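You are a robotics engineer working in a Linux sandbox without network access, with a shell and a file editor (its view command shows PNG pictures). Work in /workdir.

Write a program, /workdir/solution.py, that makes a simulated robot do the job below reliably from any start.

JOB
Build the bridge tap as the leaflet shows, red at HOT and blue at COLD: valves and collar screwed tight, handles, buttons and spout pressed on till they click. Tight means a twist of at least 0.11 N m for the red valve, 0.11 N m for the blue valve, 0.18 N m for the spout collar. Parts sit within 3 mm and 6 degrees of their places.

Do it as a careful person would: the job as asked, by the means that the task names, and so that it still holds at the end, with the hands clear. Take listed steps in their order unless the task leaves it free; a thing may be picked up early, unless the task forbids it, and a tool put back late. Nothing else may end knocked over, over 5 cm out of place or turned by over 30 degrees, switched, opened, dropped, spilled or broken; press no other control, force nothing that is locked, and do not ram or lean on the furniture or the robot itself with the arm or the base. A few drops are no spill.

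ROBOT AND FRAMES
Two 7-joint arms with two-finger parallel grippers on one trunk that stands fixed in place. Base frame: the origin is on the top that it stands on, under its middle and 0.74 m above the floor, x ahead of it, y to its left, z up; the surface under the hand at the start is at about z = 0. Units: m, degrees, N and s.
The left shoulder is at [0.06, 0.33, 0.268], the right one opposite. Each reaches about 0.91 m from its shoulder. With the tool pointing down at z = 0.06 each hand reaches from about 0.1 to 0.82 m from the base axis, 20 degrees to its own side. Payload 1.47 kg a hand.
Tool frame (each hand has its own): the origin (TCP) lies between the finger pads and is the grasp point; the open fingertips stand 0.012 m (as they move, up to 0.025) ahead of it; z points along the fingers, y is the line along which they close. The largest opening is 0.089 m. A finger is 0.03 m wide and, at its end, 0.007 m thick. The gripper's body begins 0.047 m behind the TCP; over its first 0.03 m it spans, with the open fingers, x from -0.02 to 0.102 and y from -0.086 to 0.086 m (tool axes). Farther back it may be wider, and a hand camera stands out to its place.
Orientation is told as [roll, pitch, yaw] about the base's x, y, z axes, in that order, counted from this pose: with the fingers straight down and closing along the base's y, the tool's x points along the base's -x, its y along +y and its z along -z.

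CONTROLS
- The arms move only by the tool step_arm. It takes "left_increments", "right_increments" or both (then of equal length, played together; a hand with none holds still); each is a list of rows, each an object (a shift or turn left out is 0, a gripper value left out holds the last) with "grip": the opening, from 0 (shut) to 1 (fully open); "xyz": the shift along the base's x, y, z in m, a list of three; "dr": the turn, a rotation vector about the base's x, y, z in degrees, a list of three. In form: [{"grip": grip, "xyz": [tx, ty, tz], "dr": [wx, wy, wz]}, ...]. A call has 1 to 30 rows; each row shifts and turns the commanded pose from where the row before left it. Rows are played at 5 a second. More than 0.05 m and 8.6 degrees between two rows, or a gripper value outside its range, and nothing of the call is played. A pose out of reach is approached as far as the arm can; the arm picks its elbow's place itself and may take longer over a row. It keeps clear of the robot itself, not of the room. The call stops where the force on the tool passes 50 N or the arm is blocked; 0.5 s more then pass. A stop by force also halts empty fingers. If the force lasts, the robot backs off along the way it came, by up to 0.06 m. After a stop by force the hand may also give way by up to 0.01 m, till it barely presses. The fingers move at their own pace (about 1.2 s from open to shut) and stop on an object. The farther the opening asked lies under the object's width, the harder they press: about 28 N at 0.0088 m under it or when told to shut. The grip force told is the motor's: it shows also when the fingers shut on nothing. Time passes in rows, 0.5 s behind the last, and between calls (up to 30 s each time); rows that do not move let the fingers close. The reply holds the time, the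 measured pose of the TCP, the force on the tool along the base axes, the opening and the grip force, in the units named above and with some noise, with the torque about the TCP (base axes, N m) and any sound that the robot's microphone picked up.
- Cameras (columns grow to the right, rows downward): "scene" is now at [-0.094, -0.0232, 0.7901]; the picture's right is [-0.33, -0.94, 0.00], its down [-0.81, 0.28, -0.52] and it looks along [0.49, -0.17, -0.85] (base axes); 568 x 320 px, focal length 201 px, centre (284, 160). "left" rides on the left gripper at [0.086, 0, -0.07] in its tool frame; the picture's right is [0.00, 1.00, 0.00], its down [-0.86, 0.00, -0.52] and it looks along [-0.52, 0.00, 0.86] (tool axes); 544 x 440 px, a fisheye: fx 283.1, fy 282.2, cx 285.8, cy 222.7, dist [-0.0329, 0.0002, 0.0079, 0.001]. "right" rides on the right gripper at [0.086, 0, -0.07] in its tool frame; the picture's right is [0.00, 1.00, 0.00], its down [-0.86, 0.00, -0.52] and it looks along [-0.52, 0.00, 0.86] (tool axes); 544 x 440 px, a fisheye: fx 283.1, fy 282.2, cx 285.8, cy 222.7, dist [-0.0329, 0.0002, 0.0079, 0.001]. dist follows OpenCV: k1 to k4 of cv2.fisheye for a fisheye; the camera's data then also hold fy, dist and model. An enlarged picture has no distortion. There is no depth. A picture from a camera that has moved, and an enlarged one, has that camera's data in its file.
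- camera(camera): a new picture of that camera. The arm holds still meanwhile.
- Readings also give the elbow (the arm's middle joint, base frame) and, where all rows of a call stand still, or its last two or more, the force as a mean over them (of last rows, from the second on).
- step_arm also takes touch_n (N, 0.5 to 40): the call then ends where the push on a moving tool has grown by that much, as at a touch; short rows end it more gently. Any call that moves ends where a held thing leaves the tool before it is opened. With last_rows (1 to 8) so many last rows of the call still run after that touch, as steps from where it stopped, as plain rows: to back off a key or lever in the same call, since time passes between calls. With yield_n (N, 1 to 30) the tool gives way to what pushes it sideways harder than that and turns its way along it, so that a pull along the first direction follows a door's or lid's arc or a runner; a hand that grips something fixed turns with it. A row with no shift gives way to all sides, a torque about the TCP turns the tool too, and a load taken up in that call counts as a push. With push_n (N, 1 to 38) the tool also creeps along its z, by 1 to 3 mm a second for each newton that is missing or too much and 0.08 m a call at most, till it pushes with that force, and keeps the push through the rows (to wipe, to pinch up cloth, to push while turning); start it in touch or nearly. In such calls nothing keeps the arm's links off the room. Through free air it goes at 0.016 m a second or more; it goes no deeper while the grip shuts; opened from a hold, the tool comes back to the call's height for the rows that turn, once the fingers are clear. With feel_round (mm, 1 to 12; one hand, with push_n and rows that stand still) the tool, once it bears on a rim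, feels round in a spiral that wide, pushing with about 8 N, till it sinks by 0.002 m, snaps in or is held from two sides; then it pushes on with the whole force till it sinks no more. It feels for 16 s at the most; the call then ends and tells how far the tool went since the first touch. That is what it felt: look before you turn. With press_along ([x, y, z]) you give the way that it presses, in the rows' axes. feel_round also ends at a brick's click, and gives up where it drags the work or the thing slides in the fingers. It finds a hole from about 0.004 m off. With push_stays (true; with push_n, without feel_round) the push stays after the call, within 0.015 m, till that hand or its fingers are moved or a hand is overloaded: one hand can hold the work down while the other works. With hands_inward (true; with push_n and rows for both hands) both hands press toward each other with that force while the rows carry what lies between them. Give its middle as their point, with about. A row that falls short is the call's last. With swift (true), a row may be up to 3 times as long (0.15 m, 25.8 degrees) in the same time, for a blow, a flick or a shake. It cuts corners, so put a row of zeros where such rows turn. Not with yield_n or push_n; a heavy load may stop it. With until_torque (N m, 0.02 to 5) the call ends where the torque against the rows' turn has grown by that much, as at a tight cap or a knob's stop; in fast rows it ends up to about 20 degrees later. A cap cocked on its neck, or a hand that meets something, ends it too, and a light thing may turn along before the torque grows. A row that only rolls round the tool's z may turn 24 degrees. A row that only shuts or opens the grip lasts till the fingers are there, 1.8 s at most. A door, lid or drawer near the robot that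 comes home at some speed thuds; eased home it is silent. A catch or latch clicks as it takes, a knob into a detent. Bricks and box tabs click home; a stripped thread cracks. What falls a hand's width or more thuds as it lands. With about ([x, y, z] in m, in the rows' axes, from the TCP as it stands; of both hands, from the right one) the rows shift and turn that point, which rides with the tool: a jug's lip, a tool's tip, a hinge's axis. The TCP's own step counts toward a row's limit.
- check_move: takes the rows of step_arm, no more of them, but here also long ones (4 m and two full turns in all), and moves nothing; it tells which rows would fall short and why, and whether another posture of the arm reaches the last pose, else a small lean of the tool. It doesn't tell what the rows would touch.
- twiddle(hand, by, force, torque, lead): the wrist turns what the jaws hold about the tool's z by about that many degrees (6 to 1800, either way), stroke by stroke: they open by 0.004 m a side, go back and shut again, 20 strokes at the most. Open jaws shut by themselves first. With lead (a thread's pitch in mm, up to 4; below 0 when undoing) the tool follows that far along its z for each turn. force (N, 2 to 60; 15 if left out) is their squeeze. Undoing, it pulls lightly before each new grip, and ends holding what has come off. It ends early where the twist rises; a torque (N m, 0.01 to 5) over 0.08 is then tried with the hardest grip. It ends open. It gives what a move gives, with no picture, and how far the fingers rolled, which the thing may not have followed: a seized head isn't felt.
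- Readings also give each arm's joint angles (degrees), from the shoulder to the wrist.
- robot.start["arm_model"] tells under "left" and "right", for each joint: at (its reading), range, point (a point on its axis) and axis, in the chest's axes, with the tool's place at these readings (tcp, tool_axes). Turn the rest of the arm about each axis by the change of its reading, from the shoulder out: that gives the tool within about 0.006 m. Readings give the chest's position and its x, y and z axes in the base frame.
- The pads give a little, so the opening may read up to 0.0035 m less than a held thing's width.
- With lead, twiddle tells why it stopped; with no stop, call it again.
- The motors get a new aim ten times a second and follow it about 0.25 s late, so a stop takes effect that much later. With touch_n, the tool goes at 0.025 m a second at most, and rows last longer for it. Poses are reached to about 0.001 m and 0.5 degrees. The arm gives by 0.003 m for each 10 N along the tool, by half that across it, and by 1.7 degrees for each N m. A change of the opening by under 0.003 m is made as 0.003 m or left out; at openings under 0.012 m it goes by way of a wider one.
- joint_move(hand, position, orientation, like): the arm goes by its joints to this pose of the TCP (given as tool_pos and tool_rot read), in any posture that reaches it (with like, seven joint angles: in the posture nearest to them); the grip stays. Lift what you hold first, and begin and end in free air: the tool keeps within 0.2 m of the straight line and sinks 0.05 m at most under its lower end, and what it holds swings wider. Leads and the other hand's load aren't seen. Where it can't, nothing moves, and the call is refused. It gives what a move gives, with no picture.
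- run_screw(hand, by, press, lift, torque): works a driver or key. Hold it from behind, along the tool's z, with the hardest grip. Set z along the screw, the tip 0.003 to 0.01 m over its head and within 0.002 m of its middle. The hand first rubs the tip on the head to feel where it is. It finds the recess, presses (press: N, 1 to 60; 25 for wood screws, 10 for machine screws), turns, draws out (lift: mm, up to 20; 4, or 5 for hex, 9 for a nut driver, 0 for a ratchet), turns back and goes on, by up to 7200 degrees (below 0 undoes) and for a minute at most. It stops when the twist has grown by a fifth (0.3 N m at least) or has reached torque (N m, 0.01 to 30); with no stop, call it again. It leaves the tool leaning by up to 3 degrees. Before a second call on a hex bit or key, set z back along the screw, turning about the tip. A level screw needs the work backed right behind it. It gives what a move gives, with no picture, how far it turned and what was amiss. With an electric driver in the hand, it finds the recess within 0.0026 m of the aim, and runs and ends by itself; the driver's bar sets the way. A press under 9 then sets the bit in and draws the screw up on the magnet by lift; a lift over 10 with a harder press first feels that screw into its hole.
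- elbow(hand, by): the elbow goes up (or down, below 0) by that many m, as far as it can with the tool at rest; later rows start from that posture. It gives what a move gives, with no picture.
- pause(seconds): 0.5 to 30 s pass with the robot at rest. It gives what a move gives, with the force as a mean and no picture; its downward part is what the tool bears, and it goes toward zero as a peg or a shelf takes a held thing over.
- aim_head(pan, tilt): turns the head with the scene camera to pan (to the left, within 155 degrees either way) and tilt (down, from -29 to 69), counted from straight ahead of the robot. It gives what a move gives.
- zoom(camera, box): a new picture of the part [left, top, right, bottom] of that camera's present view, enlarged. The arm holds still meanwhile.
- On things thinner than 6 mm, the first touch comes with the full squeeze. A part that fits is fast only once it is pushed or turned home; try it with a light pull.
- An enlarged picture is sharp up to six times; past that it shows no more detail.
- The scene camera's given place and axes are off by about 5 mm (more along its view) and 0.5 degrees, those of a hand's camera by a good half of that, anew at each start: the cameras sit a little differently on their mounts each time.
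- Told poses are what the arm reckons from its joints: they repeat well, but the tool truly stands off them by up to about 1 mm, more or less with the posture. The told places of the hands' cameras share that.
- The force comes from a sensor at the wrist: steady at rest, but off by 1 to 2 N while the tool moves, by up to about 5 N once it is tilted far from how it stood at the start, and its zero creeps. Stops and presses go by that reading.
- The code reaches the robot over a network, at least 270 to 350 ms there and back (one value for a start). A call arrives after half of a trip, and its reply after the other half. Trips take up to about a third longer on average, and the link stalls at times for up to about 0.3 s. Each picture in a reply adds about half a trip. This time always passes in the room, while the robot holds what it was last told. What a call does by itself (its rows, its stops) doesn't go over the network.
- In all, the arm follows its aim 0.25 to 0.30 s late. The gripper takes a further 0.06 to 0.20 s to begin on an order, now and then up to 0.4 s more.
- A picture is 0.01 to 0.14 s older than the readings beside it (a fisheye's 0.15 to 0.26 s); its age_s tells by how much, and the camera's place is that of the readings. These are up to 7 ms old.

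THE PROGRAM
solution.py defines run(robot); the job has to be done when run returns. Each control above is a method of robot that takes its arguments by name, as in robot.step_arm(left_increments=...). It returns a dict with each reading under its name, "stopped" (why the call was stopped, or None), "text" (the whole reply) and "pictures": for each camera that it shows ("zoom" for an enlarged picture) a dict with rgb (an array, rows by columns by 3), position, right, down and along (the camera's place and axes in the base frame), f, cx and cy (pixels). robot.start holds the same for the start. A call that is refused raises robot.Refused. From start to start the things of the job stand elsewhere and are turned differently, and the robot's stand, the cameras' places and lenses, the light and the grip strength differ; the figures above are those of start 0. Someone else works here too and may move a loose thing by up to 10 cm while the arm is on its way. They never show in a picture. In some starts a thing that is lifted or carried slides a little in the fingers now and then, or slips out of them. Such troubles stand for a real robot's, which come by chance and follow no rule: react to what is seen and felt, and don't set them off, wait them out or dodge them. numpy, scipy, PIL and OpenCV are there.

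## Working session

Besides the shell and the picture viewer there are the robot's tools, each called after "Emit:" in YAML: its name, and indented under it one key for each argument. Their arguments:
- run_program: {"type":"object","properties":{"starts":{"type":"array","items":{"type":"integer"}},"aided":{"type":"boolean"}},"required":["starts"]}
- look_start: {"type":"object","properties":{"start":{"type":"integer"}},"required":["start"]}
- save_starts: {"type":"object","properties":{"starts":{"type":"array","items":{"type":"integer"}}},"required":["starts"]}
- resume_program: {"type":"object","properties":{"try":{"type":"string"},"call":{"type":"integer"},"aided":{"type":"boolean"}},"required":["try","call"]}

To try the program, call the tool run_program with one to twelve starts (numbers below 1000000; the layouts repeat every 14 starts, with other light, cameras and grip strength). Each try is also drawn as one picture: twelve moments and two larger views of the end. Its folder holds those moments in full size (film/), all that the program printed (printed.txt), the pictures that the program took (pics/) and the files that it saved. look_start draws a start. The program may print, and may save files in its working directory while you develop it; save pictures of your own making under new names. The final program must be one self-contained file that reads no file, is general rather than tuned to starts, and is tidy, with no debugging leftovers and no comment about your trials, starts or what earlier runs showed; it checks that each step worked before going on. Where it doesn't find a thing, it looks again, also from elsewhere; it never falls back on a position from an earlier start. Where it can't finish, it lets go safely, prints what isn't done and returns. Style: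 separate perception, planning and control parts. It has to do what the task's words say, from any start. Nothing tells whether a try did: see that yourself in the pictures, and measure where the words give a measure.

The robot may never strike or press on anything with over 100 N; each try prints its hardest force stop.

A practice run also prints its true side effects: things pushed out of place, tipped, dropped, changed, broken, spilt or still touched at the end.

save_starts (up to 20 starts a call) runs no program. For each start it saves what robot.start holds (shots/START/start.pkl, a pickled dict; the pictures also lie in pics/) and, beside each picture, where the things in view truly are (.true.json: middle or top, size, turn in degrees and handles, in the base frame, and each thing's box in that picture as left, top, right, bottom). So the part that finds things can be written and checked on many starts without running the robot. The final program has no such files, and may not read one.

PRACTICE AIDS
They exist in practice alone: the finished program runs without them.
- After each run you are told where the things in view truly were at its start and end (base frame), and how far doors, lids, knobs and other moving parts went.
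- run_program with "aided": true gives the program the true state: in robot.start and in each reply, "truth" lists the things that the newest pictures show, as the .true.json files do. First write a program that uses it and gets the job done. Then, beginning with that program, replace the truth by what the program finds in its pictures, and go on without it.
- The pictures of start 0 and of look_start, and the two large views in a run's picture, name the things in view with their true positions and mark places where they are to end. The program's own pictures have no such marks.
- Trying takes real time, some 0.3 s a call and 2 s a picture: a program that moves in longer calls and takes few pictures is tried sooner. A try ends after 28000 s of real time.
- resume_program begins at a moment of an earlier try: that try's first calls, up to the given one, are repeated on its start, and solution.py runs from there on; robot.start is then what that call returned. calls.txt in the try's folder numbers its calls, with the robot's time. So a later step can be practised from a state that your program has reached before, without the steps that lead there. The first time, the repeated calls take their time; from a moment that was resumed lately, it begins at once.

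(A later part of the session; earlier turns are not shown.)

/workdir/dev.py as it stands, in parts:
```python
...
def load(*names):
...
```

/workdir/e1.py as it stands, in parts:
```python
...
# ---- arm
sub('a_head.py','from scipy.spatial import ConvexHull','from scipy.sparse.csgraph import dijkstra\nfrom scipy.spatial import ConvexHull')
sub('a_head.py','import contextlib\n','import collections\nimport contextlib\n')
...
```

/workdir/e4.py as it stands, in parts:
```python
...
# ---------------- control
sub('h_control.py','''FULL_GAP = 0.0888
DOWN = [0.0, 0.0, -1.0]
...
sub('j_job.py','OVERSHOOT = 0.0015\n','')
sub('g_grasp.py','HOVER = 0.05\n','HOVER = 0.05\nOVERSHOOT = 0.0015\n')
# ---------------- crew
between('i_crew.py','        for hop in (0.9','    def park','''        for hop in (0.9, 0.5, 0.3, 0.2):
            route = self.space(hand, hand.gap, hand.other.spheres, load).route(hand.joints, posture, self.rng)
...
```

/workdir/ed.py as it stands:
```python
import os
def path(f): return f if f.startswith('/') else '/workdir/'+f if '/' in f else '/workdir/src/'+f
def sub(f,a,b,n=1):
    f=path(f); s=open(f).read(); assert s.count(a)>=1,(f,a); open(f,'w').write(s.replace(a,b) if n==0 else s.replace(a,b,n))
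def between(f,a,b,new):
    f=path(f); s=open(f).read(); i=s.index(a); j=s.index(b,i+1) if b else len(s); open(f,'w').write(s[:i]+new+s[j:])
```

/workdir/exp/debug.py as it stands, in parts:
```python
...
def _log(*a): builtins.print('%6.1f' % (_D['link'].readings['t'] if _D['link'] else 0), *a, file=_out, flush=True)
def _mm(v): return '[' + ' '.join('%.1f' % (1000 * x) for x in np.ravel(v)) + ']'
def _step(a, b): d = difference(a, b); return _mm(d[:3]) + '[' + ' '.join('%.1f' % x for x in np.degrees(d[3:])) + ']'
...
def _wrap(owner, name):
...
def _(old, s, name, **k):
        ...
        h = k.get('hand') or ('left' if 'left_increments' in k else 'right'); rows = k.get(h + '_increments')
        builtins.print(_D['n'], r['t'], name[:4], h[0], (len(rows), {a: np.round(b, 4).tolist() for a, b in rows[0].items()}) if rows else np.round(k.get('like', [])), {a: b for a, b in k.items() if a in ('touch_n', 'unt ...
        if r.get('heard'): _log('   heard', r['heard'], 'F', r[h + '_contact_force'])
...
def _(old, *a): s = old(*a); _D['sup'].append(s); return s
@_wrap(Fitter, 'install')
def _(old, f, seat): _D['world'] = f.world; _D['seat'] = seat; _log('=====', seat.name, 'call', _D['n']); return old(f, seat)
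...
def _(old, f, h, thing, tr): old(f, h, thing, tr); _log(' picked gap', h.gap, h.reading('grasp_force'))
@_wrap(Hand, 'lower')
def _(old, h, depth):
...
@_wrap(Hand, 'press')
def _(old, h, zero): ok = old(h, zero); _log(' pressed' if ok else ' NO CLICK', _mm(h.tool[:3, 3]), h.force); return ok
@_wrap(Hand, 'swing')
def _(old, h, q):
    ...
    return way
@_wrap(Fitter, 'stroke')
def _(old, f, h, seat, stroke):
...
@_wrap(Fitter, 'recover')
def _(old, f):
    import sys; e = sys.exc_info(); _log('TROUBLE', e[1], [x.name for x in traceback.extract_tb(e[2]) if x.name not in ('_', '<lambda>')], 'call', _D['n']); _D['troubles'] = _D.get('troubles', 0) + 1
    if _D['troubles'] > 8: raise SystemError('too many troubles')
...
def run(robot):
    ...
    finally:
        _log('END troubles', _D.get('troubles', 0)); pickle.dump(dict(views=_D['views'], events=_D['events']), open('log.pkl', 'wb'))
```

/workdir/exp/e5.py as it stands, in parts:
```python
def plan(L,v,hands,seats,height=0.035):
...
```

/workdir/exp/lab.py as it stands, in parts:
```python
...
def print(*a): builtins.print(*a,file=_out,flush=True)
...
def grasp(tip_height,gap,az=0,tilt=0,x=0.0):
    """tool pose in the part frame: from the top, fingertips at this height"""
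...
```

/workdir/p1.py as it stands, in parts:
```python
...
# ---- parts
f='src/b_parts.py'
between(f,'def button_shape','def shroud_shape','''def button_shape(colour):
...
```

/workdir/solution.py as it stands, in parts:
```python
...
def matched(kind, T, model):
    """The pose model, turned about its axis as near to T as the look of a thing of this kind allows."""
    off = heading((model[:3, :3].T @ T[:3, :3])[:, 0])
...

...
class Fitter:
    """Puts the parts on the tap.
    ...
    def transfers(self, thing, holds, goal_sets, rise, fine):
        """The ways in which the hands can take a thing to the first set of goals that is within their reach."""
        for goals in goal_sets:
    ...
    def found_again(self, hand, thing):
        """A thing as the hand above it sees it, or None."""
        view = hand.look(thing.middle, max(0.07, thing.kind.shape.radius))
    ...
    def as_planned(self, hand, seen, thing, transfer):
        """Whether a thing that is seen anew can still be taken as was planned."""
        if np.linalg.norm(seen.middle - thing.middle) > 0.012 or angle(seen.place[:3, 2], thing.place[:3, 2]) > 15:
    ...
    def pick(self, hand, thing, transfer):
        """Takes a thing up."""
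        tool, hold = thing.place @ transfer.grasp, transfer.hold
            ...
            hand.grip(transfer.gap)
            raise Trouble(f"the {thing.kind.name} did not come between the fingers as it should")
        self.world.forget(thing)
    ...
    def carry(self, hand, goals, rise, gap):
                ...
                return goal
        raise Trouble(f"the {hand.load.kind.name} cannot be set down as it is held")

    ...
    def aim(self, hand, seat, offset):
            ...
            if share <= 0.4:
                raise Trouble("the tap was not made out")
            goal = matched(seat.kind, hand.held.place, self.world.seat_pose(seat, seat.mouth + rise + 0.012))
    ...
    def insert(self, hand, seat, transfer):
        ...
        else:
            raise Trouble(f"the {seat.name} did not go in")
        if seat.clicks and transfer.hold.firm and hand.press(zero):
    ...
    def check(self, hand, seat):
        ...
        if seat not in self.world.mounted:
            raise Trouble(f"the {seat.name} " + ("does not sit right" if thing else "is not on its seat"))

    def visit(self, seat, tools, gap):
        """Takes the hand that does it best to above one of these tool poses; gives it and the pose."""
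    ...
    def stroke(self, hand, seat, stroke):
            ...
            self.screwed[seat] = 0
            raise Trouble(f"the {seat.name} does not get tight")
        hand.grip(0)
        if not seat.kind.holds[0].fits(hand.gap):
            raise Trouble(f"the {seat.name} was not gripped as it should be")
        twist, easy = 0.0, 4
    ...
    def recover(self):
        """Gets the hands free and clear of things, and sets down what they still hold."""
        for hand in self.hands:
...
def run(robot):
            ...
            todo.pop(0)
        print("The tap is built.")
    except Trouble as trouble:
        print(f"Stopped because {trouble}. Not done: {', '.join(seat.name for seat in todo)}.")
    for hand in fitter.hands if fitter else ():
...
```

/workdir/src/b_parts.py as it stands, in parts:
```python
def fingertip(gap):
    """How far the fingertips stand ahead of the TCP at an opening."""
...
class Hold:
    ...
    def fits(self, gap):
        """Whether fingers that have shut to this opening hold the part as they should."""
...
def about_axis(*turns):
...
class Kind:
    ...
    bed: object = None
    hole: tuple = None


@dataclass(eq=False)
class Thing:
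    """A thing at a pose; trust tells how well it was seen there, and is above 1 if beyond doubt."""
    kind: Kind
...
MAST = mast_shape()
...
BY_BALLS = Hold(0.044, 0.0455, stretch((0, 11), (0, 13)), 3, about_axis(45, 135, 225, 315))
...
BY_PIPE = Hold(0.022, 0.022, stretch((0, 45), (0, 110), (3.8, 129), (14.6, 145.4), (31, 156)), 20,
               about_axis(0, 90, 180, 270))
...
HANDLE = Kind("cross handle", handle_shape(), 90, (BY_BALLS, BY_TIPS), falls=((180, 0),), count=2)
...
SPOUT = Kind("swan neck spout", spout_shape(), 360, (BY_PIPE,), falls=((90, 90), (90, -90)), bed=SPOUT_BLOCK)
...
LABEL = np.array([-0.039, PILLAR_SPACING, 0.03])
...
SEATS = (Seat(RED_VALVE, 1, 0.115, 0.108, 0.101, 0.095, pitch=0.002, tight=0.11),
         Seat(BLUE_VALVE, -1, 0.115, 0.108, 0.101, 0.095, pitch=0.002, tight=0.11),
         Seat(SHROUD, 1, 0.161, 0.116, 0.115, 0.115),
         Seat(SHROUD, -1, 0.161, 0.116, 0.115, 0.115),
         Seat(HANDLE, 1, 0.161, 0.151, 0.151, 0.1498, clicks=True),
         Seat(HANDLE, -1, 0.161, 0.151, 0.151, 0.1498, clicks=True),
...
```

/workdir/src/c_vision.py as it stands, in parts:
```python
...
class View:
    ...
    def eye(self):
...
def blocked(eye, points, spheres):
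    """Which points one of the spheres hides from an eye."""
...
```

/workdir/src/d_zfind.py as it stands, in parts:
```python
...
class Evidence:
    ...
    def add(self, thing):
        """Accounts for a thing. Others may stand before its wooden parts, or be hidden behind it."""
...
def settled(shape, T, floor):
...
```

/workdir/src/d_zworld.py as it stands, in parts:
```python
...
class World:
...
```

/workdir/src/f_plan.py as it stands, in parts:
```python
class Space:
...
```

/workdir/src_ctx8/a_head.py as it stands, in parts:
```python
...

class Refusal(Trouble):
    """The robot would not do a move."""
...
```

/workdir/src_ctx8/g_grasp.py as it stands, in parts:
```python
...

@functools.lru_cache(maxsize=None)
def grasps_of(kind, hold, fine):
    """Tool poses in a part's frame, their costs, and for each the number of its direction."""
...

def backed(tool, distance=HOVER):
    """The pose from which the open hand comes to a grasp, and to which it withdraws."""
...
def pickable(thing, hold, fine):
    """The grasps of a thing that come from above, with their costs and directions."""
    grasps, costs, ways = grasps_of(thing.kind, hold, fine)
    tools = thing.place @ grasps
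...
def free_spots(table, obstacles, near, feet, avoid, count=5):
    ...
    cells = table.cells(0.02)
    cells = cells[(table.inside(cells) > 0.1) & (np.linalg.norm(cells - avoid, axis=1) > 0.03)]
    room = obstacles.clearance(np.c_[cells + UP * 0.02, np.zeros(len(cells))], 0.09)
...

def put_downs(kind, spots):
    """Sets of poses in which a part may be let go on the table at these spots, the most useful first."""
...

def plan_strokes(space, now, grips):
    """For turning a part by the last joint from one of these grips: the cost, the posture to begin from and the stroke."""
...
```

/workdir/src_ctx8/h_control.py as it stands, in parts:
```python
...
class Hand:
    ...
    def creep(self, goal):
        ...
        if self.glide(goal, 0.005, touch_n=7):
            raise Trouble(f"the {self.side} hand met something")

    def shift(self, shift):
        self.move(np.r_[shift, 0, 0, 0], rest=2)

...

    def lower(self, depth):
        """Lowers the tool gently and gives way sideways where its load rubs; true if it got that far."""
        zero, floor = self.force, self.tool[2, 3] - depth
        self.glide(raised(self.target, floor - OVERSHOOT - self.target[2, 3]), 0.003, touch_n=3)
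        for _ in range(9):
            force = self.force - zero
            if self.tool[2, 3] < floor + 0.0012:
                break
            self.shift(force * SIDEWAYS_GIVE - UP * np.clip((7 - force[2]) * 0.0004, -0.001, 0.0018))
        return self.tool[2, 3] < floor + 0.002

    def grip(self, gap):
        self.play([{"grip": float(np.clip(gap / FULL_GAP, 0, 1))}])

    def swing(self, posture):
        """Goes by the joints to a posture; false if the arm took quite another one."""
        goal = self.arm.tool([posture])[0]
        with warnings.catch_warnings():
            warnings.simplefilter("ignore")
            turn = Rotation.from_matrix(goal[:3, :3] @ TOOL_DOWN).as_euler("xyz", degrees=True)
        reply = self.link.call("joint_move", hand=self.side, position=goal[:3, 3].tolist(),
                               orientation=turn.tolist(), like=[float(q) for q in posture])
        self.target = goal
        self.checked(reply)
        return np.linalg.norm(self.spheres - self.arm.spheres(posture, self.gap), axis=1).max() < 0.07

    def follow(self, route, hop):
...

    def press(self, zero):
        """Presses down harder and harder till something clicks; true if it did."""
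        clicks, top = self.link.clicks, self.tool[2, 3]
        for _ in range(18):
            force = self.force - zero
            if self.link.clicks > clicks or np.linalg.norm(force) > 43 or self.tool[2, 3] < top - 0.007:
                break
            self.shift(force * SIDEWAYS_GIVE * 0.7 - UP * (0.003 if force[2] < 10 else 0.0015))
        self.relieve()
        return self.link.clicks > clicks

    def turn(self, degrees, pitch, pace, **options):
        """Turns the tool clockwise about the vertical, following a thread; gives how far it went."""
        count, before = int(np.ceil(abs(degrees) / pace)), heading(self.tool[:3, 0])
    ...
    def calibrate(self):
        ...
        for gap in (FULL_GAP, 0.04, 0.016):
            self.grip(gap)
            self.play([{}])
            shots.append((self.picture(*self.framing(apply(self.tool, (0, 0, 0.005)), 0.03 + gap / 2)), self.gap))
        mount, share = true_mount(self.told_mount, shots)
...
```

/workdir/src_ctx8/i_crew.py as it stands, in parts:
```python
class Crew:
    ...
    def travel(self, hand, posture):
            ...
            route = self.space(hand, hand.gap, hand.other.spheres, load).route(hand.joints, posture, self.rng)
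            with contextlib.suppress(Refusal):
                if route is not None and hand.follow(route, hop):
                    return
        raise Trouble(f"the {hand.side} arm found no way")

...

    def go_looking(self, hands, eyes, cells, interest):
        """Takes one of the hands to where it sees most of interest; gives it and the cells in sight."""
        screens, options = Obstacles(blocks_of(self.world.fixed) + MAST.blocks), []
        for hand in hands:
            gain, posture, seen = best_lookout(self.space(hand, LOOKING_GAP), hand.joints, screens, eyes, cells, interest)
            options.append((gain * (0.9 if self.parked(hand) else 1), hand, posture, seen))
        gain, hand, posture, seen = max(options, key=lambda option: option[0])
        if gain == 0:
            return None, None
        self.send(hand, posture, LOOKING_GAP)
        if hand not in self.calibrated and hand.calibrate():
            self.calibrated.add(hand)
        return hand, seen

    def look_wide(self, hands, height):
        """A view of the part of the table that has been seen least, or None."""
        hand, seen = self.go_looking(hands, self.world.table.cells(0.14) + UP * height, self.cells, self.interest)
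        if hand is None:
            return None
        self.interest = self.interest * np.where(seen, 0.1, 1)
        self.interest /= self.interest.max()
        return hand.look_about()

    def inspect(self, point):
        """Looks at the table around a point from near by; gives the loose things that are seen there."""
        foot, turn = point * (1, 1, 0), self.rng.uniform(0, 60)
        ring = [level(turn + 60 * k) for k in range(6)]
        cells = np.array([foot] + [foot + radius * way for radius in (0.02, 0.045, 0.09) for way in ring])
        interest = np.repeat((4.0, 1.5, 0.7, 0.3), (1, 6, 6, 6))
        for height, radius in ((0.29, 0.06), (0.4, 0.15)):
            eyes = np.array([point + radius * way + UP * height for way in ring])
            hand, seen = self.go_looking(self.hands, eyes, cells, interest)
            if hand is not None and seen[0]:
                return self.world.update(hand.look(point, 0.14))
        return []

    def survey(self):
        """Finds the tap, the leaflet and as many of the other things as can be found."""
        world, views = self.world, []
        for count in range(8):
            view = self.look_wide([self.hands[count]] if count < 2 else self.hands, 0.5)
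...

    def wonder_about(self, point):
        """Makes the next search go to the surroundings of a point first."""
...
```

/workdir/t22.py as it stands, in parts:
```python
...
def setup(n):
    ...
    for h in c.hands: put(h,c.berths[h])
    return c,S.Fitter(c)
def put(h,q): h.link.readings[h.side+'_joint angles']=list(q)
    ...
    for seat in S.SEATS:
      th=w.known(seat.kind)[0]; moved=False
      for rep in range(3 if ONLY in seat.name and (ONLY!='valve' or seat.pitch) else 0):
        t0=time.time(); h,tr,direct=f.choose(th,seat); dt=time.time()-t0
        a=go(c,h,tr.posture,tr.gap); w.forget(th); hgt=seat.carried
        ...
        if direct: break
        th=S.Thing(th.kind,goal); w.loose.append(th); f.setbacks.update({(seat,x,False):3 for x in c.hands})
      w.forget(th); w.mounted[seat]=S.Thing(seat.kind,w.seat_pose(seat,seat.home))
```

```bash
cd /workdir && cat > p2.py <<'E'
from ed import *
f='h_control.py'
sub(f,'''            raise Trouble(f"the {self.side} hand met something")
''','''            raise Trouble(f"the {self.side} hand met something")
        if np.linalg.norm((self.tool - goal)[:3, 3]) > 0.003:
            raise Trouble(f"the {self.side} hand fell short")
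''')
between(f,'    def lower(self','    def swing(','''    def lower(self, depth):
        """Lowers the tool gently and gives way sideways where its load rubs; true if it got that far."""
        zero, floor, heights = self.force, self.tool[2, 3] - depth, []
        while self.tool[2, 3] > floor + 0.0012 and (len(heights) < 8 or heights[-8] - heights[-1] > 0.0015):
            force = self.force - zero
            if np.linalg.norm(force) < 2:
                self.glide(raised(self.target, floor - OVERSHOOT - self.target[2, 3]), 0.003, touch_n=3)
            else:
                self.shift(force * SIDEWAYS_GIVE - UP * np.clip((7 - force[2]) * 0.0004, -0.001, 0.0018))
            heights.append(self.tool[2, 3])
        return self.tool[2, 3] < floor + 0.002

    def grip(self, gap, rest=0):
        self.play([{"grip": float(np.clip(gap / FULL_GAP, 0, 1))}] + [{}] * rest)

    def let_go(self, gap):
        """Eases the grip, so that the load settles, then opens and withdraws; gives the thing as it was let go."""
        self.relieve()
        thing, self.load = self.held, None
        for opening in (self.gap, self.gap + 0.003, gap):
            self.grip(opening, rest=1)
        self.creep(backed(self.target, 0.025))
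        self.glide(backed(self.target, 0.025))
        return thing

''')
between(f,'    def press(self','    def turn(','''    def press(self, zero):
        """Presses down harder and harder till something clicks or gives way; true if it met anything."""
        clicks, start, hardest = self.link.clicks, self.tool[:3, 3], 0.0
        for _ in range(18):
            force, went = self.force - zero, self.tool[:3, 3] - start
            hardest = max(hardest, force[2])
            if self.link.clicks > clicks or np.linalg.norm(force) > 41 or went[2] < -0.007 or np.hypot(*went[:2]) > 0.004:
                break
            self.shift(force * SIDEWAYS_GIVE * 0.7 - UP * (0.003 if force[2] < 10 else 0.0015))
        self.relieve()
        return self.link.clicks > clicks or hardest > 8

''')
sub(f,'''            self.grip(gap)
            self.play([{}])
''','''            self.grip(gap)
            self.play([{}])
''')
f='g_grasp.py'
between(f,'@functools.lru_cache(maxsize=None)\ndef grasps_of','def backed','''def shows_spigot(grasps):
    """At which grasps of the spout the hand's camera sees the spigot."""
    spigot = UP * 0.012
    local = np.einsum("ni,nij->nj", spigot - grasps[:, :3, 3], grasps[:, :3, :3])
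    ahead = unit(local - MOUNT[:3, 3]) @ MOUNT[:3, 2] > np.cos(np.radians(38))
    return (ahead & ~blocked(MOUNT[:3, 3], local, hand_cover(BY_PIPE.width))
            & ~blocked(spigot, apply(grasps, MOUNT[None, :3, 3])[:, 0], cover_of(SPOUT.shape, np.eye(4))))


@functools.lru_cache(maxsize=None)
def grasps_of(hold, fine):
    """Tool poses in a part's frame, their costs, and for each the number of its direction."""
    tip, line, found = fingertip(hold.width), hold.line, []
    anchors = line[12::12] if hold is BY_PIPE else line.mean(0, keepdims=True)
    depths = (2.5, 4, 6, 8.5, 12, 16) if fine else (4, 6, 8.5, 12, 16, 22)
    across, tilts = range(-15, 16, 3) if fine else (0, -6, 6, -11, 11), range(-165, 181, 15)
    if hold is BY_BALLS:
        depths, across, tilts = (6.5, 8.5), (0,), (0, -10, 10, 170, 180, 190)
    offsets = np.array([(x * MM, 0, depth * MM - tip) for depth in depths for x in across])
    frames = hold.frames or about_axis(*range(0, 360, 6 if fine else 20))
    for way, (frame, tilt) in enumerate(itertools.product(frames, tilts)):
        axes = frame @ TOOL_DOWN @ spin((0, 1, 0), tilt)
        places = (anchors[:, None] + offsets @ axes.T).reshape(-1, 3)
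        x, y, z = np.moveaxis((line - places[:, None]) @ axes, 2, 0)
        on = (np.abs(x) < 0.0135) & (np.abs(y) < hold.width / 2 + 0.001) & (z < tip - 0.002) & (z > tip - 0.036)
        count = np.maximum(on.sum(1), 1)
        edge = np.maximum((z * on).sum(1) / count - tip + 0.008, 0) + 0.3 * np.abs((x * on).sum(1)) / count
        costs = 1 - np.minimum(count, 24) / min(len(line), 24) + 60 * edge + 2 * np.tile(offsets[:, 2] + tip, len(anchors))
        poses = np.tile(pose(axes=axes), (len(places), 1, 1))
        poses[:, :3, 3] = places
        if hold is BY_PIPE:
            costs += 6 * ~shows_spigot(poses)
        good = on.sum(1) >= hold.cover
        found.append((poses[good], costs[good], np.full(good.sum(), way)))
    return [np.concatenate(column) for column in zip(*found)]


''')
sub(f,'grasps_of(thing.kind, hold, fine)','grasps_of(hold, fine)')
between(f,'def put_downs','def plan_strokes','''def poses_at(shape, spots, turns):
    """Poses in which a shape touches the table at these spots, turned in these ways and then about the vertical."""
    axes = [spin(UP, yaw) @ R for R in turns for yaw in range(0, 360, 45)]
    return np.array([settled(shape, pose(spot - R @ shape.middle, R), 0.0005) for spot in spots for R in axes])


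def put_downs(kind, spots):
    """Sets of poses in which a part may be let go on the table at these spots, the most useful first.

    A handle that is let go on one of its balls, short of standing on edge, falls onto its foot.
    """
    def tilted(tilt):
        return [(tilt, roll) for roll in range(30 * (kind.period == 60), 360, kind.period or 20)]

    if kind is SPOUT:
        options = [kind.falls]
    elif kind is HANDLE:
        options = [kind.rests, tilted(60), tilted(75), kind.falls]
    elif kind.falls:
        options = [kind.rests] + [tilted(tilt) if tilt < 180 else [(tilt, 0)] for tilt, _ in kind.falls]
    else:
        options = [tilted(90)]
    for option in options:
        yield poses_at(kind.shape, spots, [spin((0, 1, 0), tilt) @ spin(UP, roll) for tilt, roll in option])


def plan_drag(thing, obstacles, table):
    """For a thing that cannot be gripped where it is: its top, and the shifts that draw it clear, the best first."""
    points = apply(thing.place, thing.kind.shape.skin[0])
    upper = points[points[:, 2] > points[:, 2].max() - 0.001]
    top = np.r_[np.median(upper[:, :2], axis=0), upper[:, 2].max()]
    shifts = np.array([0.035 * level(way) for way in range(0, 360, 15)])
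    spheres = np.pad(points[::3] + np.linspace(0, shifts, 8)[:, :, None], ((0, 0), (0, 0), (0, 0), (0, 1)))
    room = obstacles.clearance(spheres, 0.3).min(2)
    gains = room.mean(0) + 0.3 * np.minimum(table.inside(top + shifts), 0.15)
    return top, shifts[np.argsort(-gains)[:6]]


def from_above(T, height, gap):
    """The tool pointing down the axis of a thing at T, with its fingertips at a height above the foot."""
    return T @ pose(UP * (height + fingertip(gap)), TOOL_DOWN)


''')
f='i_crew.py'
between(f,'    def go_looking','    def wonder_about','''    def go_looking(self, hands, eyes, cells, interest):
        """Takes one of the hands to where it sees most of interest; gives it and the cells in sight, or Nones."""
        screens, options = Obstacles(blocks_of(self.world.fixed) + MAST.blocks), []
        for hand in hands:
            space = self.space(hand, LOOKING_GAP)
            gain, posture, seen = best_lookout(space, hand.joints, screens, eyes, cells, interest)
            options.append((gain * (0.9 if self.parked(hand) else 1), hand, posture, seen))
        for gain, hand, posture, seen in sorted(options, key=lambda option: -option[0]):
            with contextlib.suppress(NoWay):
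                if gain > 0:
                    self.send(hand, posture, LOOKING_GAP)
                    if hand not in self.calibrated and hand.calibrate():
                        self.calibrated.add(hand)
                    return hand, seen
        return None, None

    def look_wide(self, hands, height):
        """A view of the part of the table that has been seen least, or None."""
        eyes = self.world.table.cells(0.14) + UP * height
        hand, seen = self.go_looking(hands, eyes, self.cells, self.interest)
        self.interest = self.interest * (self.rng.uniform(0.1, 1, len(self.cells)) if hand is None else 1 - 0.9 * seen)
        self.interest /= self.interest.max()
        return hand and hand.look_about()

    def look_near(self, point, radius, ways=None):
        """A view of the table around a point from near by, from one of these compass angles; or None."""
        foot, turn = point * (1, 1, 0), self.rng.uniform(0, 60)
        ring = [level(turn + 60 * k) for k in range(6)]
        cells = np.array([foot] + [foot + reach * way for reach in (0.02, 0.045, 0.09) for way in ring])
        interest = np.repeat((4.0, 1.5, 0.7, 0.3), (1, 6, 6, 6))
        for height, reach in ((0.29, 0.06), (0.4, 0.15)):
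            eyes = np.array([point + reach * way + UP * height for way in ring])
            hand, seen = self.go_looking(self.hands, eyes, cells, interest)
            if hand is not None and seen[0]:
                return hand.look(point, radius)
        return None

    def inspect(self, point):
        """The loose things that are seen around a point from near by."""
        view = self.look_near(point, 0.14)
        return self.world.update(view) if view else []

    def read_labels(self):
        """Looks at the four corners of the tap's base, where its labels may be."""
        world, turn = self.world, self.rng.uniform(0, 60)
        corners = apply(world.tap.place, [LABEL * (x, y, 1) for x in (-1, 1) for y in (-1, 1)])
        eyes = np.array([corners.mean(0) + UP * 0.42 + 0.05 * level(turn + 60 * k) for k in range(6)])
        hand, _ = self.go_looking(self.hands, eyes, corners, np.ones(4))
        view = hand and hand.look(corners.mean(0), 0.2)
        if view and world.learn_ground(view):
            world.read_labels([view])

    def survey(self):
        """Finds the tap, the leaflet and as many of the other things as can be found."""
        world, views = self.world, []
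        for count in range(8):
            view = self.look_wide([self.hands[count]] if count < 2 else self.hands, 0.5)
            if view and world.learn_ground(view):
                views = views[-2:] + [view]
            if world.tap is None and count >= 1:
                world.find_fixtures(views)
            while world.tap and views:
                world.update(views.pop(0))
            if world.tap and not world.hot:
                self.read_labels()
            if world.hot and (count >= 3 or not world.missing()):
                break
        if not world.hot:
            raise Trouble("the tap with its labels was not found")
        if not world.known(SPOUT):
            with contextlib.suppress(Trouble):
                self.locate(SPOUT, looks=3)

''')
sub(f,'''        raise Trouble(f"the {hand.side} arm found no way")''','''        raise NoWay(f"the {hand.side} arm found no way")''')
sub(f,'''            with contextlib.suppress(Refusal):
                if route is not None and hand.follow(route, hop):
                    return
''','''            if route is None:
                break
            with contextlib.suppress(Refusal):
                if hand.follow(route, hop):
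                    return
''')
sub(f,'''    def go_looking''','''    def visit(self, chains, gap, without=None):
        """Takes the hand that does it best to the start of one of these chains of tool poses; gives both."""
        plans = [(hand, *self.space(hand, gap, without=without).postures(chains, hand.joints)) for hand in self.hands]
        hand, postures, costs = min(plans, key=lambda plan: plan[2].min())
        if not np.isfinite(costs).any():
            raise NoWay("neither hand can get to the work")
        self.send(hand, postures[costs.argmin()], gap)
        return hand, chains[costs.argmin()]

    def go_looking''')
sub('a_head.py','''class Refusal(Trouble):''','''class NoWay(Trouble):
    """No move was found that gets a hand to where it should go."""


class Refusal(Trouble):''')
E
PYTHONPATH=/workdir python3 p2.py
cat > src/j_job.py <<'E'
# ======================================================================
# THE JOB
# ======================================================================

ATTEMPTS = 9
PLAY, LEAST_PLAY = 0.012, 0.007
CLEAR = 0.035
# Where a part is aimed, one try after another: mm off its seat along the line of sight and across it.
AIMS = ((0, 0), (0, 0), (-1.4, 0), (1.4, 0), (0, 1.2), (0, -1.2))


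def matched(kind, T, model):
    """The pose model, turned about its axis as near to T as the look of a thing of this kind allows."""
    off = heading((model[:3, :3].T @ T[:3, :3])[:, 0])
    return model @ turned(UP, off - wrap(off, kind.period) if kind.period > 60 else off)


class Porter:
    """Picks parts up, carries them and puts them down on the table."""

    def __init__(self, crew):
        self.crew, self.world, self.hands = crew, crew.world, crew.hands
        self.feet = np.array([np.zeros(3)] + [hand.arm.shoulder * (1, 1, 0) for hand in self.hands])

    def obstacles(self, girth, without=None):
        """What stands on the table, with the robot's feet as posts of some radius."""
        things = [thing for thing in self.world.things if thing is not without]
        return Obstacles(blocks_of(things) + [(pose(foot), (0, 0, 0.3), girth) for foot in self.feet])

    def spots(self, avoid):
        return free_spots(self.world.table, self.obstacles(0.13), self.world.tap.place[:3, 3], self.feet, avoid)

    def transfers(self, thing, holds, goal_sets, rise, fine):
        """The ways in which the hands can take a thing to the first set of goals that is within their reach."""
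        for goals in goal_sets:
            found = []
            for hand, hold in itertools.product(self.hands, holds):
                gap = hold.width + (LEAST_PLAY if fine else PLAY)
                spaces = self.crew.space(hand, gap), self.crew.space(hand, gap, None, finger_cover(hold.least), thing)
                found.append((hand, plan_transfer(*spaces, hand.joints, thing, hold, goals, rise, fine)))
            if any(transfer.hold for _, transfer in found):
                return found
        return []

    def found_again(self, hand, thing):
        """A thing as the hand above it sees it, or None."""
        view = hand.look(thing.middle, max(0.07, thing.kind.shape.radius))
        found = [seen for seen in self.world.update(view) if seen.kind is thing.kind]
        seen = min(found, key=lambda seen: apart(seen.middle, thing.middle), default=None)
        if seen is None or apart(seen.middle, thing.middle) > (0.05 if seen.trust > 1 else 0.012):
            self.crew.wonder_about(thing.middle)
            return None
        return seen

    def as_planned(self, hand, seen, thing, transfer):
        """Whether a thing that is seen anew can still be taken as was planned."""
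        if np.linalg.norm(seen.middle - thing.middle) > 0.012 or angle(seen.place[:3, 2], thing.place[:3, 2]) > 15:
            return False
        seen.place = matched(seen.kind, thing.place, seen.place)
        return self.crew.space(hand, transfer.gap).hand_clearance((seen.place @ transfer.grasp)[None])[0] > -0.0012

    def pick(self, hand, thing, transfer):
        """Takes a thing up."""
        tool, hold = thing.place @ transfer.grasp, transfer.hold
        hand.glide(backed(tool))
        hand.creep(tool)
        hand.grip(0)
        if not hold.fits(hand.gap):
            hand.grip(transfer.gap)
            raise Trouble(f"the {thing.kind.name} did not come between the fingers as it should")
        self.world.forget(thing)
        place = inverse(hand.tool) @ thing.place
        line = apply(place, hold.line)
        place[1, 3] -= np.average(line[:, 1], weights=np.exp(-np.linalg.norm(line[:, ::2], axis=1) / 0.02))
        hand.load = Thing(thing.kind, place)
        way = thing.place[:3, 2] if thing.place[2, 2] > 0.8 else UP
        hand.glide(shifted(hand.target, way * HOVER), 0.012)
        self.look_at_load(hand)

    def look_at_load(self, hand, view=None):
        """Finds how a part sits in the fingers now; true if it was made out."""
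        held = hand.held
        view = view or hand.look(apply(held.place, UP * 0.02) if held.kind is SPOUT else held.middle, 0.045)
        tool = view.screens[0][1]
        thing, share = in_fingers(view, Thing(held.kind, tool @ hand.load.place), tool)
        if share > 0.5:
            hand.load = Thing(held.kind, inverse(tool) @ thing.place)
        return share > 0.5

    def carry(self, hand, goals, rise, gap, graces=(0, 0.002, 0.004)):
        """Takes a held part to above one of the goals, or to above one that is higher by a grace; gives it."""
        space = self.crew.space(hand, gap, load=finger_cover(hand.gap))
        for grace in graces:
            lifted = pose(UP * grace) @ goals
            goal, posture, _ = plan_placing(space, hand.joints, inverse(hand.load.place), lifted, rise)
            if goal is not None:
                self.crew.send(hand, posture)
                return goal
        raise NoWay(f"the {hand.load.kind.name} cannot be set down as it is held")

    def put_down(self, hand, goals, gap, graces=(0, 0.002, 0.004)):
        goal = self.carry(hand, goals, HOVER, gap, graces)
        known = self.look_at_load(hand)
        tool = goal @ inverse(hand.load.place)
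        hand.glide(raised(tool, 0.02), 0.02 if known else 0.005, touch_n=3)
        hand.glide(raised(tool, -0.006), 0.003, touch_n=2.5)
        thing = hand.let_go(gap)
        self.world.loose.append(Thing(thing.kind, thing.place, 1.0))
        if thing.place[2, 2] < 0.95 or not known:
            self.world.fallen.add(thing.kind)

    def drag(self, thing):
        """Draws a thing that cannot be gripped clear of its neighbours, with the shut fingertips on its top."""
        top, shifts = plan_drag(thing, self.obstacles(0.07, thing), self.world.table)
        for shift in shifts:
            tools = [from_above(pose(top + off * shift, spin(UP, turn)), 0.001, 0)
                     for off in (0, 0.12) for turn in range(0, 360, 30)]
            with contextlib.suppress(NoWay):
                hand, chain = self.crew.visit([[raised(T, HOVER), T, shifted(T, shift)] for T in tools], 0, thing)
                seen = self.found_again(hand, thing)
                if seen and apart(seen.middle, thing.middle) < 0.012:
                    tool = shifted(chain[1], seen.middle - thing.middle)
                    hand.glide(raised(tool, 0.012))
                    hand.glide(raised(tool, -0.006), 0.002, touch_n=4)
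                    hand.glide(shifted(hand.target, shift), 0.003, touch_n=15)
                    hand.glide(raised(hand.target, HOVER), 0.01)
                    seen.place = shifted(seen.place, shift)
                    self.world.fallen.add(thing.kind)
                return
        raise NoWay(f"the {thing.kind.name} cannot be reached")

    def recover(self):
        """Gets the hands free and clear of things, and sets down what they still hold."""
        for hand in self.hands:
            for _ in range(3):
                with contextlib.suppress(Trouble):
                    self.free(hand)
                    break

    def free(self, hand):
        load, hand.load = hand.load, None
        hand.play([{}] * 5)
        if load and hand.empty:
            self.world.fallen.add(load.kind)
            self.crew.wonder_about(hand.tool[:3, 3])
        elif load:
            hand.load = load
        elif hand.reading("grasp_force") > 5 and not hand.empty:
            hand.grip(hand.gap + LEAST_PLAY)
        if self.crew.space(hand, hand.gap).hand_clearance(hand.tool[None])[0] < 0.02:
            hand.glide(raised(hand.tool, HOVER) if hand.load else backed(hand.tool), 0.005, touch_n=15)
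        if hand.load:
            self.unload(hand)

    def unload(self, hand):
        """Puts a held part down: in a pose that it can keep, or else as it hangs when the tool points down."""
        self.look_at_load(hand)
        kind, spots, gap = hand.load.kind, self.spots(np.zeros(3)), hand.gap + PLAY
        for goals in list(put_downs(kind, spots))[:2]:
            with contextlib.suppress(NoWay):
                return self.put_down(hand, goals, gap)
        hanging = poses_at(kind.shape, spots, [TOOL_DOWN @ hand.load.place[:3, :3]])
        self.put_down(hand, hanging, gap, (0, 0.004, 0.01, 0.02))


class Step:
    """One step of the leaflet: a part is fetched, set on its seat and made fast.

    screwed is how far the part was turned, and setbacks what has come of each way to fetch it,
    so that another is tried.
    """

    def __init__(self, porter, seat):
        self.porter, self.crew, self.world = porter, porter.crew, porter.world
        self.seat, self.kind, self.clicks = seat, seat.kind, porter.crew.link.clicks
        self.tight, self.screwed, self.setbacks = False, 0.0, collections.Counter()

    @property
    def mounted(self):
        return self.world.mounted.get(self.seat)

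    @property
    def fast(self):
        return self.tight or self.seat.clicks and self.crew.link.clicks > self.clicks

    def do(self):
        """Does the step, and tries again where something goes wrong."""
        for attempt in range(ATTEMPTS):
            try:
                if attempt:
                    self.review()
                if not self.mounted:
                    self.bring(attempt)
                if self.seat.pitch and not self.fast:
                    self.screw()
                if self.seat.clicks and not self.fast:
                    self.press()
                return
            except Trouble as trouble:
                last = trouble
                self.porter.recover()
        raise last

    # ---- Fetching ----

    def bring(self, attempt):
        """Fetches the part and sets it on its seat; if it cannot go there at once, it is first moved elsewhere."""
        porter, seen = self.porter, None
        for _ in range(8):
            thing, seen = seen or self.crew.locate(self.kind, attempt), None
            hand, transfer, direct = self.choose(thing)
            if hand is None:
                porter.drag(thing)
                continue
            self.setbacks[hand, direct] += 0.7
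            self.crew.send(hand, transfer.posture, transfer.gap)
            seen = porter.found_again(hand, thing)
            if seen and porter.as_planned(hand, seen, thing, transfer):
                porter.pick(hand, seen, transfer)
                if direct:
                    return self.insert(hand, transfer)
                porter.put_down(hand, transfer.goals, transfer.gap)
                self.setbacks.update({(either, False): 2 for either in porter.hands})
                seen = None
        raise Trouble(f"the {self.kind.name} could not be picked up")

    def choose(self, thing):
        """The hand and the transfer for a thing, and whether it goes to its seat or to a free spot; or Nones."""
        porter, seat, kind, best, least = self.porter, self.seat, self.kind, (None, None, None), np.inf
        for fine, direct in itertools.product((False, True), (True, False)):
            extra = {hand: 1.5 * fine + 2.2 * (not direct) + self.setbacks[hand, direct] for hand in porter.hands}
            if least < min(extra.values()) + 1.3:
                continue
            if direct:
                goals = alike(kind, self.world.seat_pose(seat, seat.carried - OVERSHOOT))
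                found = porter.transfers(thing, kind.holds[:1], [goals], seat.mouth + CLEAR - seat.carried, fine)
            else:
                found = porter.transfers(thing, kind.holds, put_downs(kind, porter.spots(thing.middle)), HOVER, fine)
            for hand, transfer in found:
                if transfer.cost + extra[hand] < least:
                    best, least = (hand, transfer, direct), transfer.cost + extra[hand]
        return best

    # ---- Setting in ----

    def aim(self, hand, offset):
        """Lines the held part up just above its seat, or an offset from there; gives how much higher the seat seems."""
        seat, world = self.seat, self.world
        for _ in range(4):
            mouth = world.seat_pose(seat, seat.mouth)[:3, 3]
            view = hand.look((hand.held.place[:3, 3] + mouth) / 2 + UP * 0.006, 0.055)
            if not self.porter.look_at_load(hand, view) and not self.porter.look_at_load(hand):
                raise Trouble(f"the {self.kind.name} was not made out in the fingers")
            rise, share = world.align(view, seat, [hand.held.screen])
            if share <= 0.4:
                raise Trouble("the tap was not made out")
            goal = matched(self.kind, hand.held.place, world.seat_pose(seat, seat.mouth + rise + 0.012))
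            goal = shifted(goal, spin(UP, heading(mouth - view.eye)) @ np.r_[offset, 0] * MM)
            step = difference(goal, hand.held.place)
            hand.glide(goal @ inverse(hand.load.place), 0.01)
            if np.linalg.norm(step[:3]) < 0.003 and np.linalg.norm(step[3:]) < np.radians(3):
                break
        return rise

    def insert(self, hand, transfer):
        """Sets the held part on its seat, and presses it home if it clicks and is held firmly enough."""
        seat, pressing = self.seat, self.seat.clicks and transfer.hold.firm
        self.porter.carry(hand, transfer.goals, seat.mouth + CLEAR - seat.carried, transfer.gap)
        hand.creep(raised(hand.target, -0.012))
        for offset in AIMS:
            rise = self.aim(hand, offset)
            zero, height = hand.force, hand.target[2, 3]
            if hand.lower(hand.held.place[2, 3] - rise - seat.carried) and (not pressing or hand.press(zero)):
                break
            hand.relieve()
            hand.glide(raised(hand.target, height - hand.target[2, 3]), 0.005)
        else:
            raise Trouble(f"the {seat.name} did not go in")
        if seat.carried > seat.rest + 0.002:
            hand.glide(raised(hand.target, seat.rest - seat.carried), 0.002, touch_n=2.5)
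        hand.let_go(transfer.gap)
        self.check(hand)

    # ---- Checking ----

    def see(self, hand):
        """The part on the seat as a hand sees it from where it is, or None.

        If it sits right, it counts as mounted from then on.
        """
        world, seat, kind = self.world, self.seat, self.kind
        height = seat.home if self.fast else max(seat.home, seat.rest - self.screwed / 360 * seat.pitch)
        world.mounted.pop(seat, None)
        place = world.seat_pose(seat, height)
        view = hand.look(apply(place, UP * 0.015), 0.06)
        rise, _ = world.align(view, seat, [(kind.shape, place)])
        thing = world.on_seat(view, seat, rise) or (Thing(kind, place) if self.fast else None)
        if thing and seat.home - 0.003 < thing.place[2, 3] < height + 0.003 and angle(thing.place[:3, 2], UP) < 6:
            world.mounted[seat] = Thing(kind, matched(kind, thing.place, world.seat_pose(seat, height)))
        return thing

    def check(self, hand):
        """Makes sure that the part sits right."""
        thing = self.see(hand)
        if not self.mounted:
            raise Trouble(f"the {self.seat.name} " + ("does not sit right" if thing else "is not on its seat"))

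    def hover(self, place, height, turns, gap):
        """Takes a hand to above a height over a pose, turned by one of these angles; gives it and the tool's pose."""
        tools = [from_above(place @ turned(UP, turn), height, 0) for turn in turns]
        hand, chain = self.crew.visit([[raised(T, HOVER), T] for T in tools], gap)
        return hand, chain[1]

    def review(self):
        """After trouble: looks at the seat anew, and lifts a part that is askew there and sets it in again."""
        place, first = self.world.seat_pose(self.seat, self.seat.mouth), self.crew.rng.uniform(0, 360)
        thing = self.see(self.hover(place, self.kind.height + 0.005, first + np.arange(0, 360, 90), 0.05)[0])
        if self.mounted:
            return
        if thing is None:
            self.screwed = 0.0
            self.world.fallen.add(self.kind)
        elif self.fast or self.screwed > 180:
            self.world.mounted[self.seat] = thing
        else:
            self.reset(thing)

    def reset(self, thing):
        """Lifts a part that is askew on its seat and sets it in again, or else puts it down on the table."""
        thing.trust = 1.0
        self.world.loose.append(thing)
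        try:
            hand, transfer, direct = self.choose(thing)
            if hand is None:
                raise NoWay(f"the {self.seat.name} is askew and cannot be gripped")
            self.crew.send(hand, transfer.posture, transfer.gap)
            self.porter.pick(hand, thing, transfer)
        finally:
            self.world.forget(thing)
        if direct:
            self.insert(hand, transfer)
        else:
            self.porter.put_down(hand, transfer.goals, transfer.gap)

    # ---- Making fast ----

    def grips(self):
        """The tool poses from which the part on its seat can be turned."""
        height, step = (0.0225, 60) if self.kind.period else (0.01, 20)
        return np.array([from_above(self.mounted.place @ turned(UP, turn), height, self.kind.holds[0].least)
                         for turn in range(0, 360, step)])

    def screw(self):
        """Screws the part tight, stroke by stroke."""
        crew, gap = self.crew, self.kind.holds[0].width + 0.009
        plans = [(hand, *plan_strokes(crew.space(hand, gap), hand.joints, self.grips())) for hand in crew.hands]
        hand, _, posture, stroke = min(plans, key=lambda plan: plan[1])
        if posture is None:
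            raise NoWay(f"the {self.seat.name} cannot be reached for turning")
        crew.send(hand, posture, gap)
        self.check(hand)
        grip = max(self.grips(), key=lambda T: T[:3, 0] @ hand.tool[:3, 0])
        if not self.kind.period:
            grip = pose(grip[:3, 3], axes_from(-UP, hand.tool[:3, 0]))
        hand.glide(raised(grip, 0.035))
        hand.creep(grip)
        while not self.tight:
            went = self.stroke(hand, stroke)
            hand.grip(gap)
            if not self.tight:
                hand.turn(-went, 0, 24)
        hand.glide(raised(hand.target, HOVER), 0.01)
        self.check(hand)

    def stroke(self, hand, stroke):
        """Grips the part and turns it through a stroke or till it is tight: briskly at first, by feel near the end."""
        seat, zero, went, before = self.seat, hand.reading("moment")[2], 0.0, self.screwed
        thread = (seat.rest - seat.home) / seat.pitch * 360
        if before > thread + 400:
            self.screwed = 0.0
            raise Trouble(f"the {seat.name} does not get tight")
        hand.grip(0)
        if not self.kind.holds[0].fits(hand.gap):
            raise Trouble(f"the {seat.name} was not gripped as it should be")
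        twist, easy = 0.0, 4
        while went < stroke - 2.5 and not self.tight:
            free = min(stroke, thread - 60 - before) - went
            if free > 15 and easy >= 4:
                went, easy = went + hand.turn(free, seat.pitch, 20, until_torque=0.1), 0
            else:
                step = 5 if twist < 0.05 else 3 if twist < seat.tight else 1.2
                went += hand.turn(min(stroke - went, step), seat.pitch, 20)
                twist = hand.reading("moment")[2] - zero
                easy = easy + 1 if twist < 0.05 else 0
            self.screwed, self.tight = before + went, twist > 2.4 * seat.tight
        return went

    def press(self):
        """Presses the part home with the shut fingertips."""
        planned = self.mounted.place
        summit = planned @ pose((0.05 if self.kind is SPOUT else 0, 0, 0))
        hand, tool = self.hover(summit, self.kind.height + 0.003, range(0, 360, 30), 0)
        self.check(hand)
        tool, zero = shifted(tool, self.mounted.place[:3, 3] - planned[:3, 3]), hand.force
        hand.glide(raised(tool, 0.005))
        hand.glide(raised(tool, -0.008), 0.003, touch_n=4)
        hand.press(zero)
        hand.glide(raised(tool, HOVER))
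        self.check(hand)
        if not self.fast:
            raise Trouble(f"the {self.seat.name} did not click")


def run(robot):
    todo, crew = list(SEATS), None
    try:
        crew = Crew(robot)
        crew.survey()
        while todo:
            Step(Porter(crew), todo[0]).do()
            todo.pop(0)
        print("The tap is built.")
    except Trouble as trouble:
        print(f"Stopped because {trouble}. Not done: {', '.join(seat.name for seat in todo)}.")
    for hand in crew.hands if crew else ():
        with contextlib.suppress(Trouble):
            crew.park(hand)
E
cat > p3.py <<'E'
from ed import *
sub('b_parts.py','''    hole: tuple = None
''','''    hole: tuple = None

    @property
    def height(self):
        return self.shape.cloud[:, 2].max()
''')
sub('g_grasp.py','(np.linalg.norm(cells - avoid, axis=1) > 0.03)','(np.linalg.norm((cells - avoid)[:, :2], axis=1) > 0.03)')
f='exp/debug.py'
between(f,"@_wrap(Fitter, 'install')","@_wrap(Hand, 'lower')",'''@_wrap(Step, 'do')
def _(old, f): _D['world'] = f.world; _D['seat'] = f.seat; _log('=====', f.seat.name, 'call', _D['n']); return old(f)
@_wrap(Step, 'choose')
def _(old, f, thing):
    t = time.process_time(); h, tr, d = old(f, thing)
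    if h is None: _log(' NO PLAN', _mm(thing.middle), '%.1fs' % (time.process_time() - t))
    else: _log(' plan', _mm(thing.middle), 'tilt %.0f' % angle(thing.place[:3, 2], UP), h.side, 'direct' if d else 'RELAY>%.0f' % angle(tr.goals[0, :3, 2], UP), 'cost %.1f gap %.1f lean %.0f/%.0f' % (tr.cost, tr.gap * 1000, angle((thing.place @ tr.grasp)[:3, 2], -UP), angle(tr.grasp[:3, 2], -UP)), '%.1fs' % (time.process_time() - t))
    return h, tr, d
@_wrap(Porter, 'found_again')
def _(old, f, h, thing):
    seen = old(f, h, thing); seen or _log(' NOT THERE'); return seen
@_wrap(Porter, 'as_planned')
def _(old, f, h, seen, thing, tr):
    ok = old(f, h, seen, thing, tr); _log(' again' if ok else ' NOT AS PLANNED', _step(seen.place, thing.place)); return ok
@_wrap(Porter, 'pick')
def _(old, f, h, thing, tr): old(f, h, thing, tr); _log(' picked gap', h.gap, h.reading('grasp_force'))
@_wrap(World, 'read_labels')
def _(old, w, views): old(w, views); _log('labels', w.hot)
''')
sub(f,"def _(old, h, zero): ok = old(h, zero); _log(' pressed' if ok else ' NO CLICK', _mm(h.tool[:3, 3]), h.force); return ok","""def _(old, h, zero):
    n, a = h.link.clicks, h.tool[:3, 3]; ok = old(h, zero); _log(' pressed' if h.link.clicks > n else ' NO CLICK' if ok else ' NO TOUCH', 'from z', _mm(a[2]), 'by', _mm(h.tool[:3, 3] - a)); return ok""")
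between(f,"@_wrap(Fitter, 'stroke')","def _(old, f):\n    import sys",'''@_wrap(Step, 'stroke')
def _(old, f, h, stroke):
    went = old(f, h, stroke)
    if f.tight: _log(' tight after %.0f' % f.screwed, 'M', h.reading('moment'), 'F', h.force, h.gap, h.side)
    return went
@_wrap(Porter, 'recover')
''')
sub(f,"_log('END troubles', _D.get('troubles', 0))","_log('END troubles', _D.get('troubles', 0), 'MB', __import__('resource').getrusage(0).ru_maxrss // 1024, 'cpu %.0f' % time.process_time())")
f='/workdir/t22.py'
sub(f,"return c,S.Fitter(c)","return c,S.Porter(c)")
sub(f,"th=w.known(seat.kind)[0]; moved=False","th=w.known(seat.kind)[0]; st=S.Step(f,seat)")
sub(f,"f.choose(th,seat); dt=time.time()-t0","st.choose(th); dt=time.time()-t0\n        if h is None: print('NO PLAN',seat.name); break")
sub(f,"f.setbacks.update({(seat,x,False):3","st.setbacks.update({(x,False):3")
E
PYTHONPATH=/workdir python3 p3.py; export OMP_NUM_THREADS=1 OPENBLAS_NUM_THREADS=1; ./mk.sh exp/debug.py; (ONLY=handle python3 t22.py 0 1 2 3 4 5 6 7 8 9 10 11 12 13 > o1.txt 2>&1 &  ONLY=swan python3 t22.py 0 1 2 3 4 5 6 7 8 9 10 11 12 13 > o2.txt 2>&1; wait); cat o1.txt o2.txt | sed -E 's/ berths.*//; s/s \[.*\] (.*) -> \[.*\]/s \1/' | cut -c1-90 | awk '/^--/{printf "\n%s ",$2; next}{printf "| %s ", substr($0,13)}'
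```

```text
0 | [ 0.07 -0.18] l D 0.9 0/0 0s 5:1.8 5:1.7 | [0.12 0.04] r D 1.7 10/10 0s 4:2.6 3:1.3 
1 | [0.23 0.37] r D 2.2 10/10 1s 4:2.9 R2/5:2.2 | [0.38 0.11] l D 0.8 0/0 0s 4:1.6 3:1.1 
2 | [0.2  0.19] r D 1.4 0/0 1s 4:2.7 3:1.5 | [0.38 0.03] r D 2.0 0/0 0s 4:1.2 4:2.4 
3 | [ 0.03 -0.21] l D 1.3 10/10 0s 4:2.0 5:2.2 | [0.17 0.03] r D 1.0 0/0 0s 4:2.3 3:1.2 
4 | [0.19 0.39] l D 3.3 0/0 0s 3:3.2 4:2.1 | [0.28 0.3 ] r D 1.4 0/0 0s 4:2.4 4:2.0 
5 | [0.1  0.21] l D 3.4 0/0 0s 3:3.9 3:3.1 | [0.46 0.14] l D 1.1 10/10 0s 3:0.8 3:1.3 
6 | [0.21 0.38] l D 2.9 10/10 1s 3:2.8 4:1.7 | [0.35 0.39] l D 1.1 10/10 0s 3:1.1 4:2.0 
7 | [0.17 0.14] r D 1.4 0/0 0s 4:2.7 3:1.4 | [0.28 0.1 ] r D 2.1 0/0 0s 4:1.3 4:2.5 
8 | [ 0.01 -0.2 ] l D 1.3 10/10 0s 4:2.1 5:2.4 | [0.14 0.05] r D 1.1 0/0 0s 4:2.4 3:1.3 
9 | [0.22 0.14] r D 1.4 0/0 1s 4:2.5 4:1.4 | [0.37 0.08] r D 2.1 0/0 1s 4:1.4 4:2.6 
10 | [0.29 0.4 ] l D 1.5 10/10 0s 4:1.3 4:1.4 | [0.41 0.35] l D 0.8 0/0 0s 3:1.1 4:1.9 
11 | [0.17 0.17] r D 1.5 0/0 1s 3:2.6 4:1.5 | [0.38 0.07] r D 2.1 0/0 0s 4:1.3 4:2.6 
12 | [0.15 0.19] r D 1.5 10/10 0s 3:3.0 3:1.6 | [0.36 0.12] r D 2.2 0/0 0s 4:1.3 4:2.7 
13 | [0.27 0.2 ] r D 1.3 0/0 1s 4:2.1 4:1.7 | [0.34 0.03] r D 2.0 0/0 0s 4:1.1 4:2.3 
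0 | 3:1.7 2:1.3 
1 | 2:1.5 2:1.6 
2 | 3:2.3 2:1.6 
3 | 3:1.5 3:1.3 
4 | 2:1.1 3:1.1 
5 | 2:1.5 3:1.7 
6 | 3:2.6 2:1.6 
7 | 3:1.6 2:1.3 
8 | 2:2.6 3:1.9 
9 | 3:1.5 2:1.3 
10 | 2:1.7 3:1.9 
11 | 3:1.8 2:1.6 
12 | 3:1.8 2:1.4 
13 | 3:1.6 2:1.4 
```

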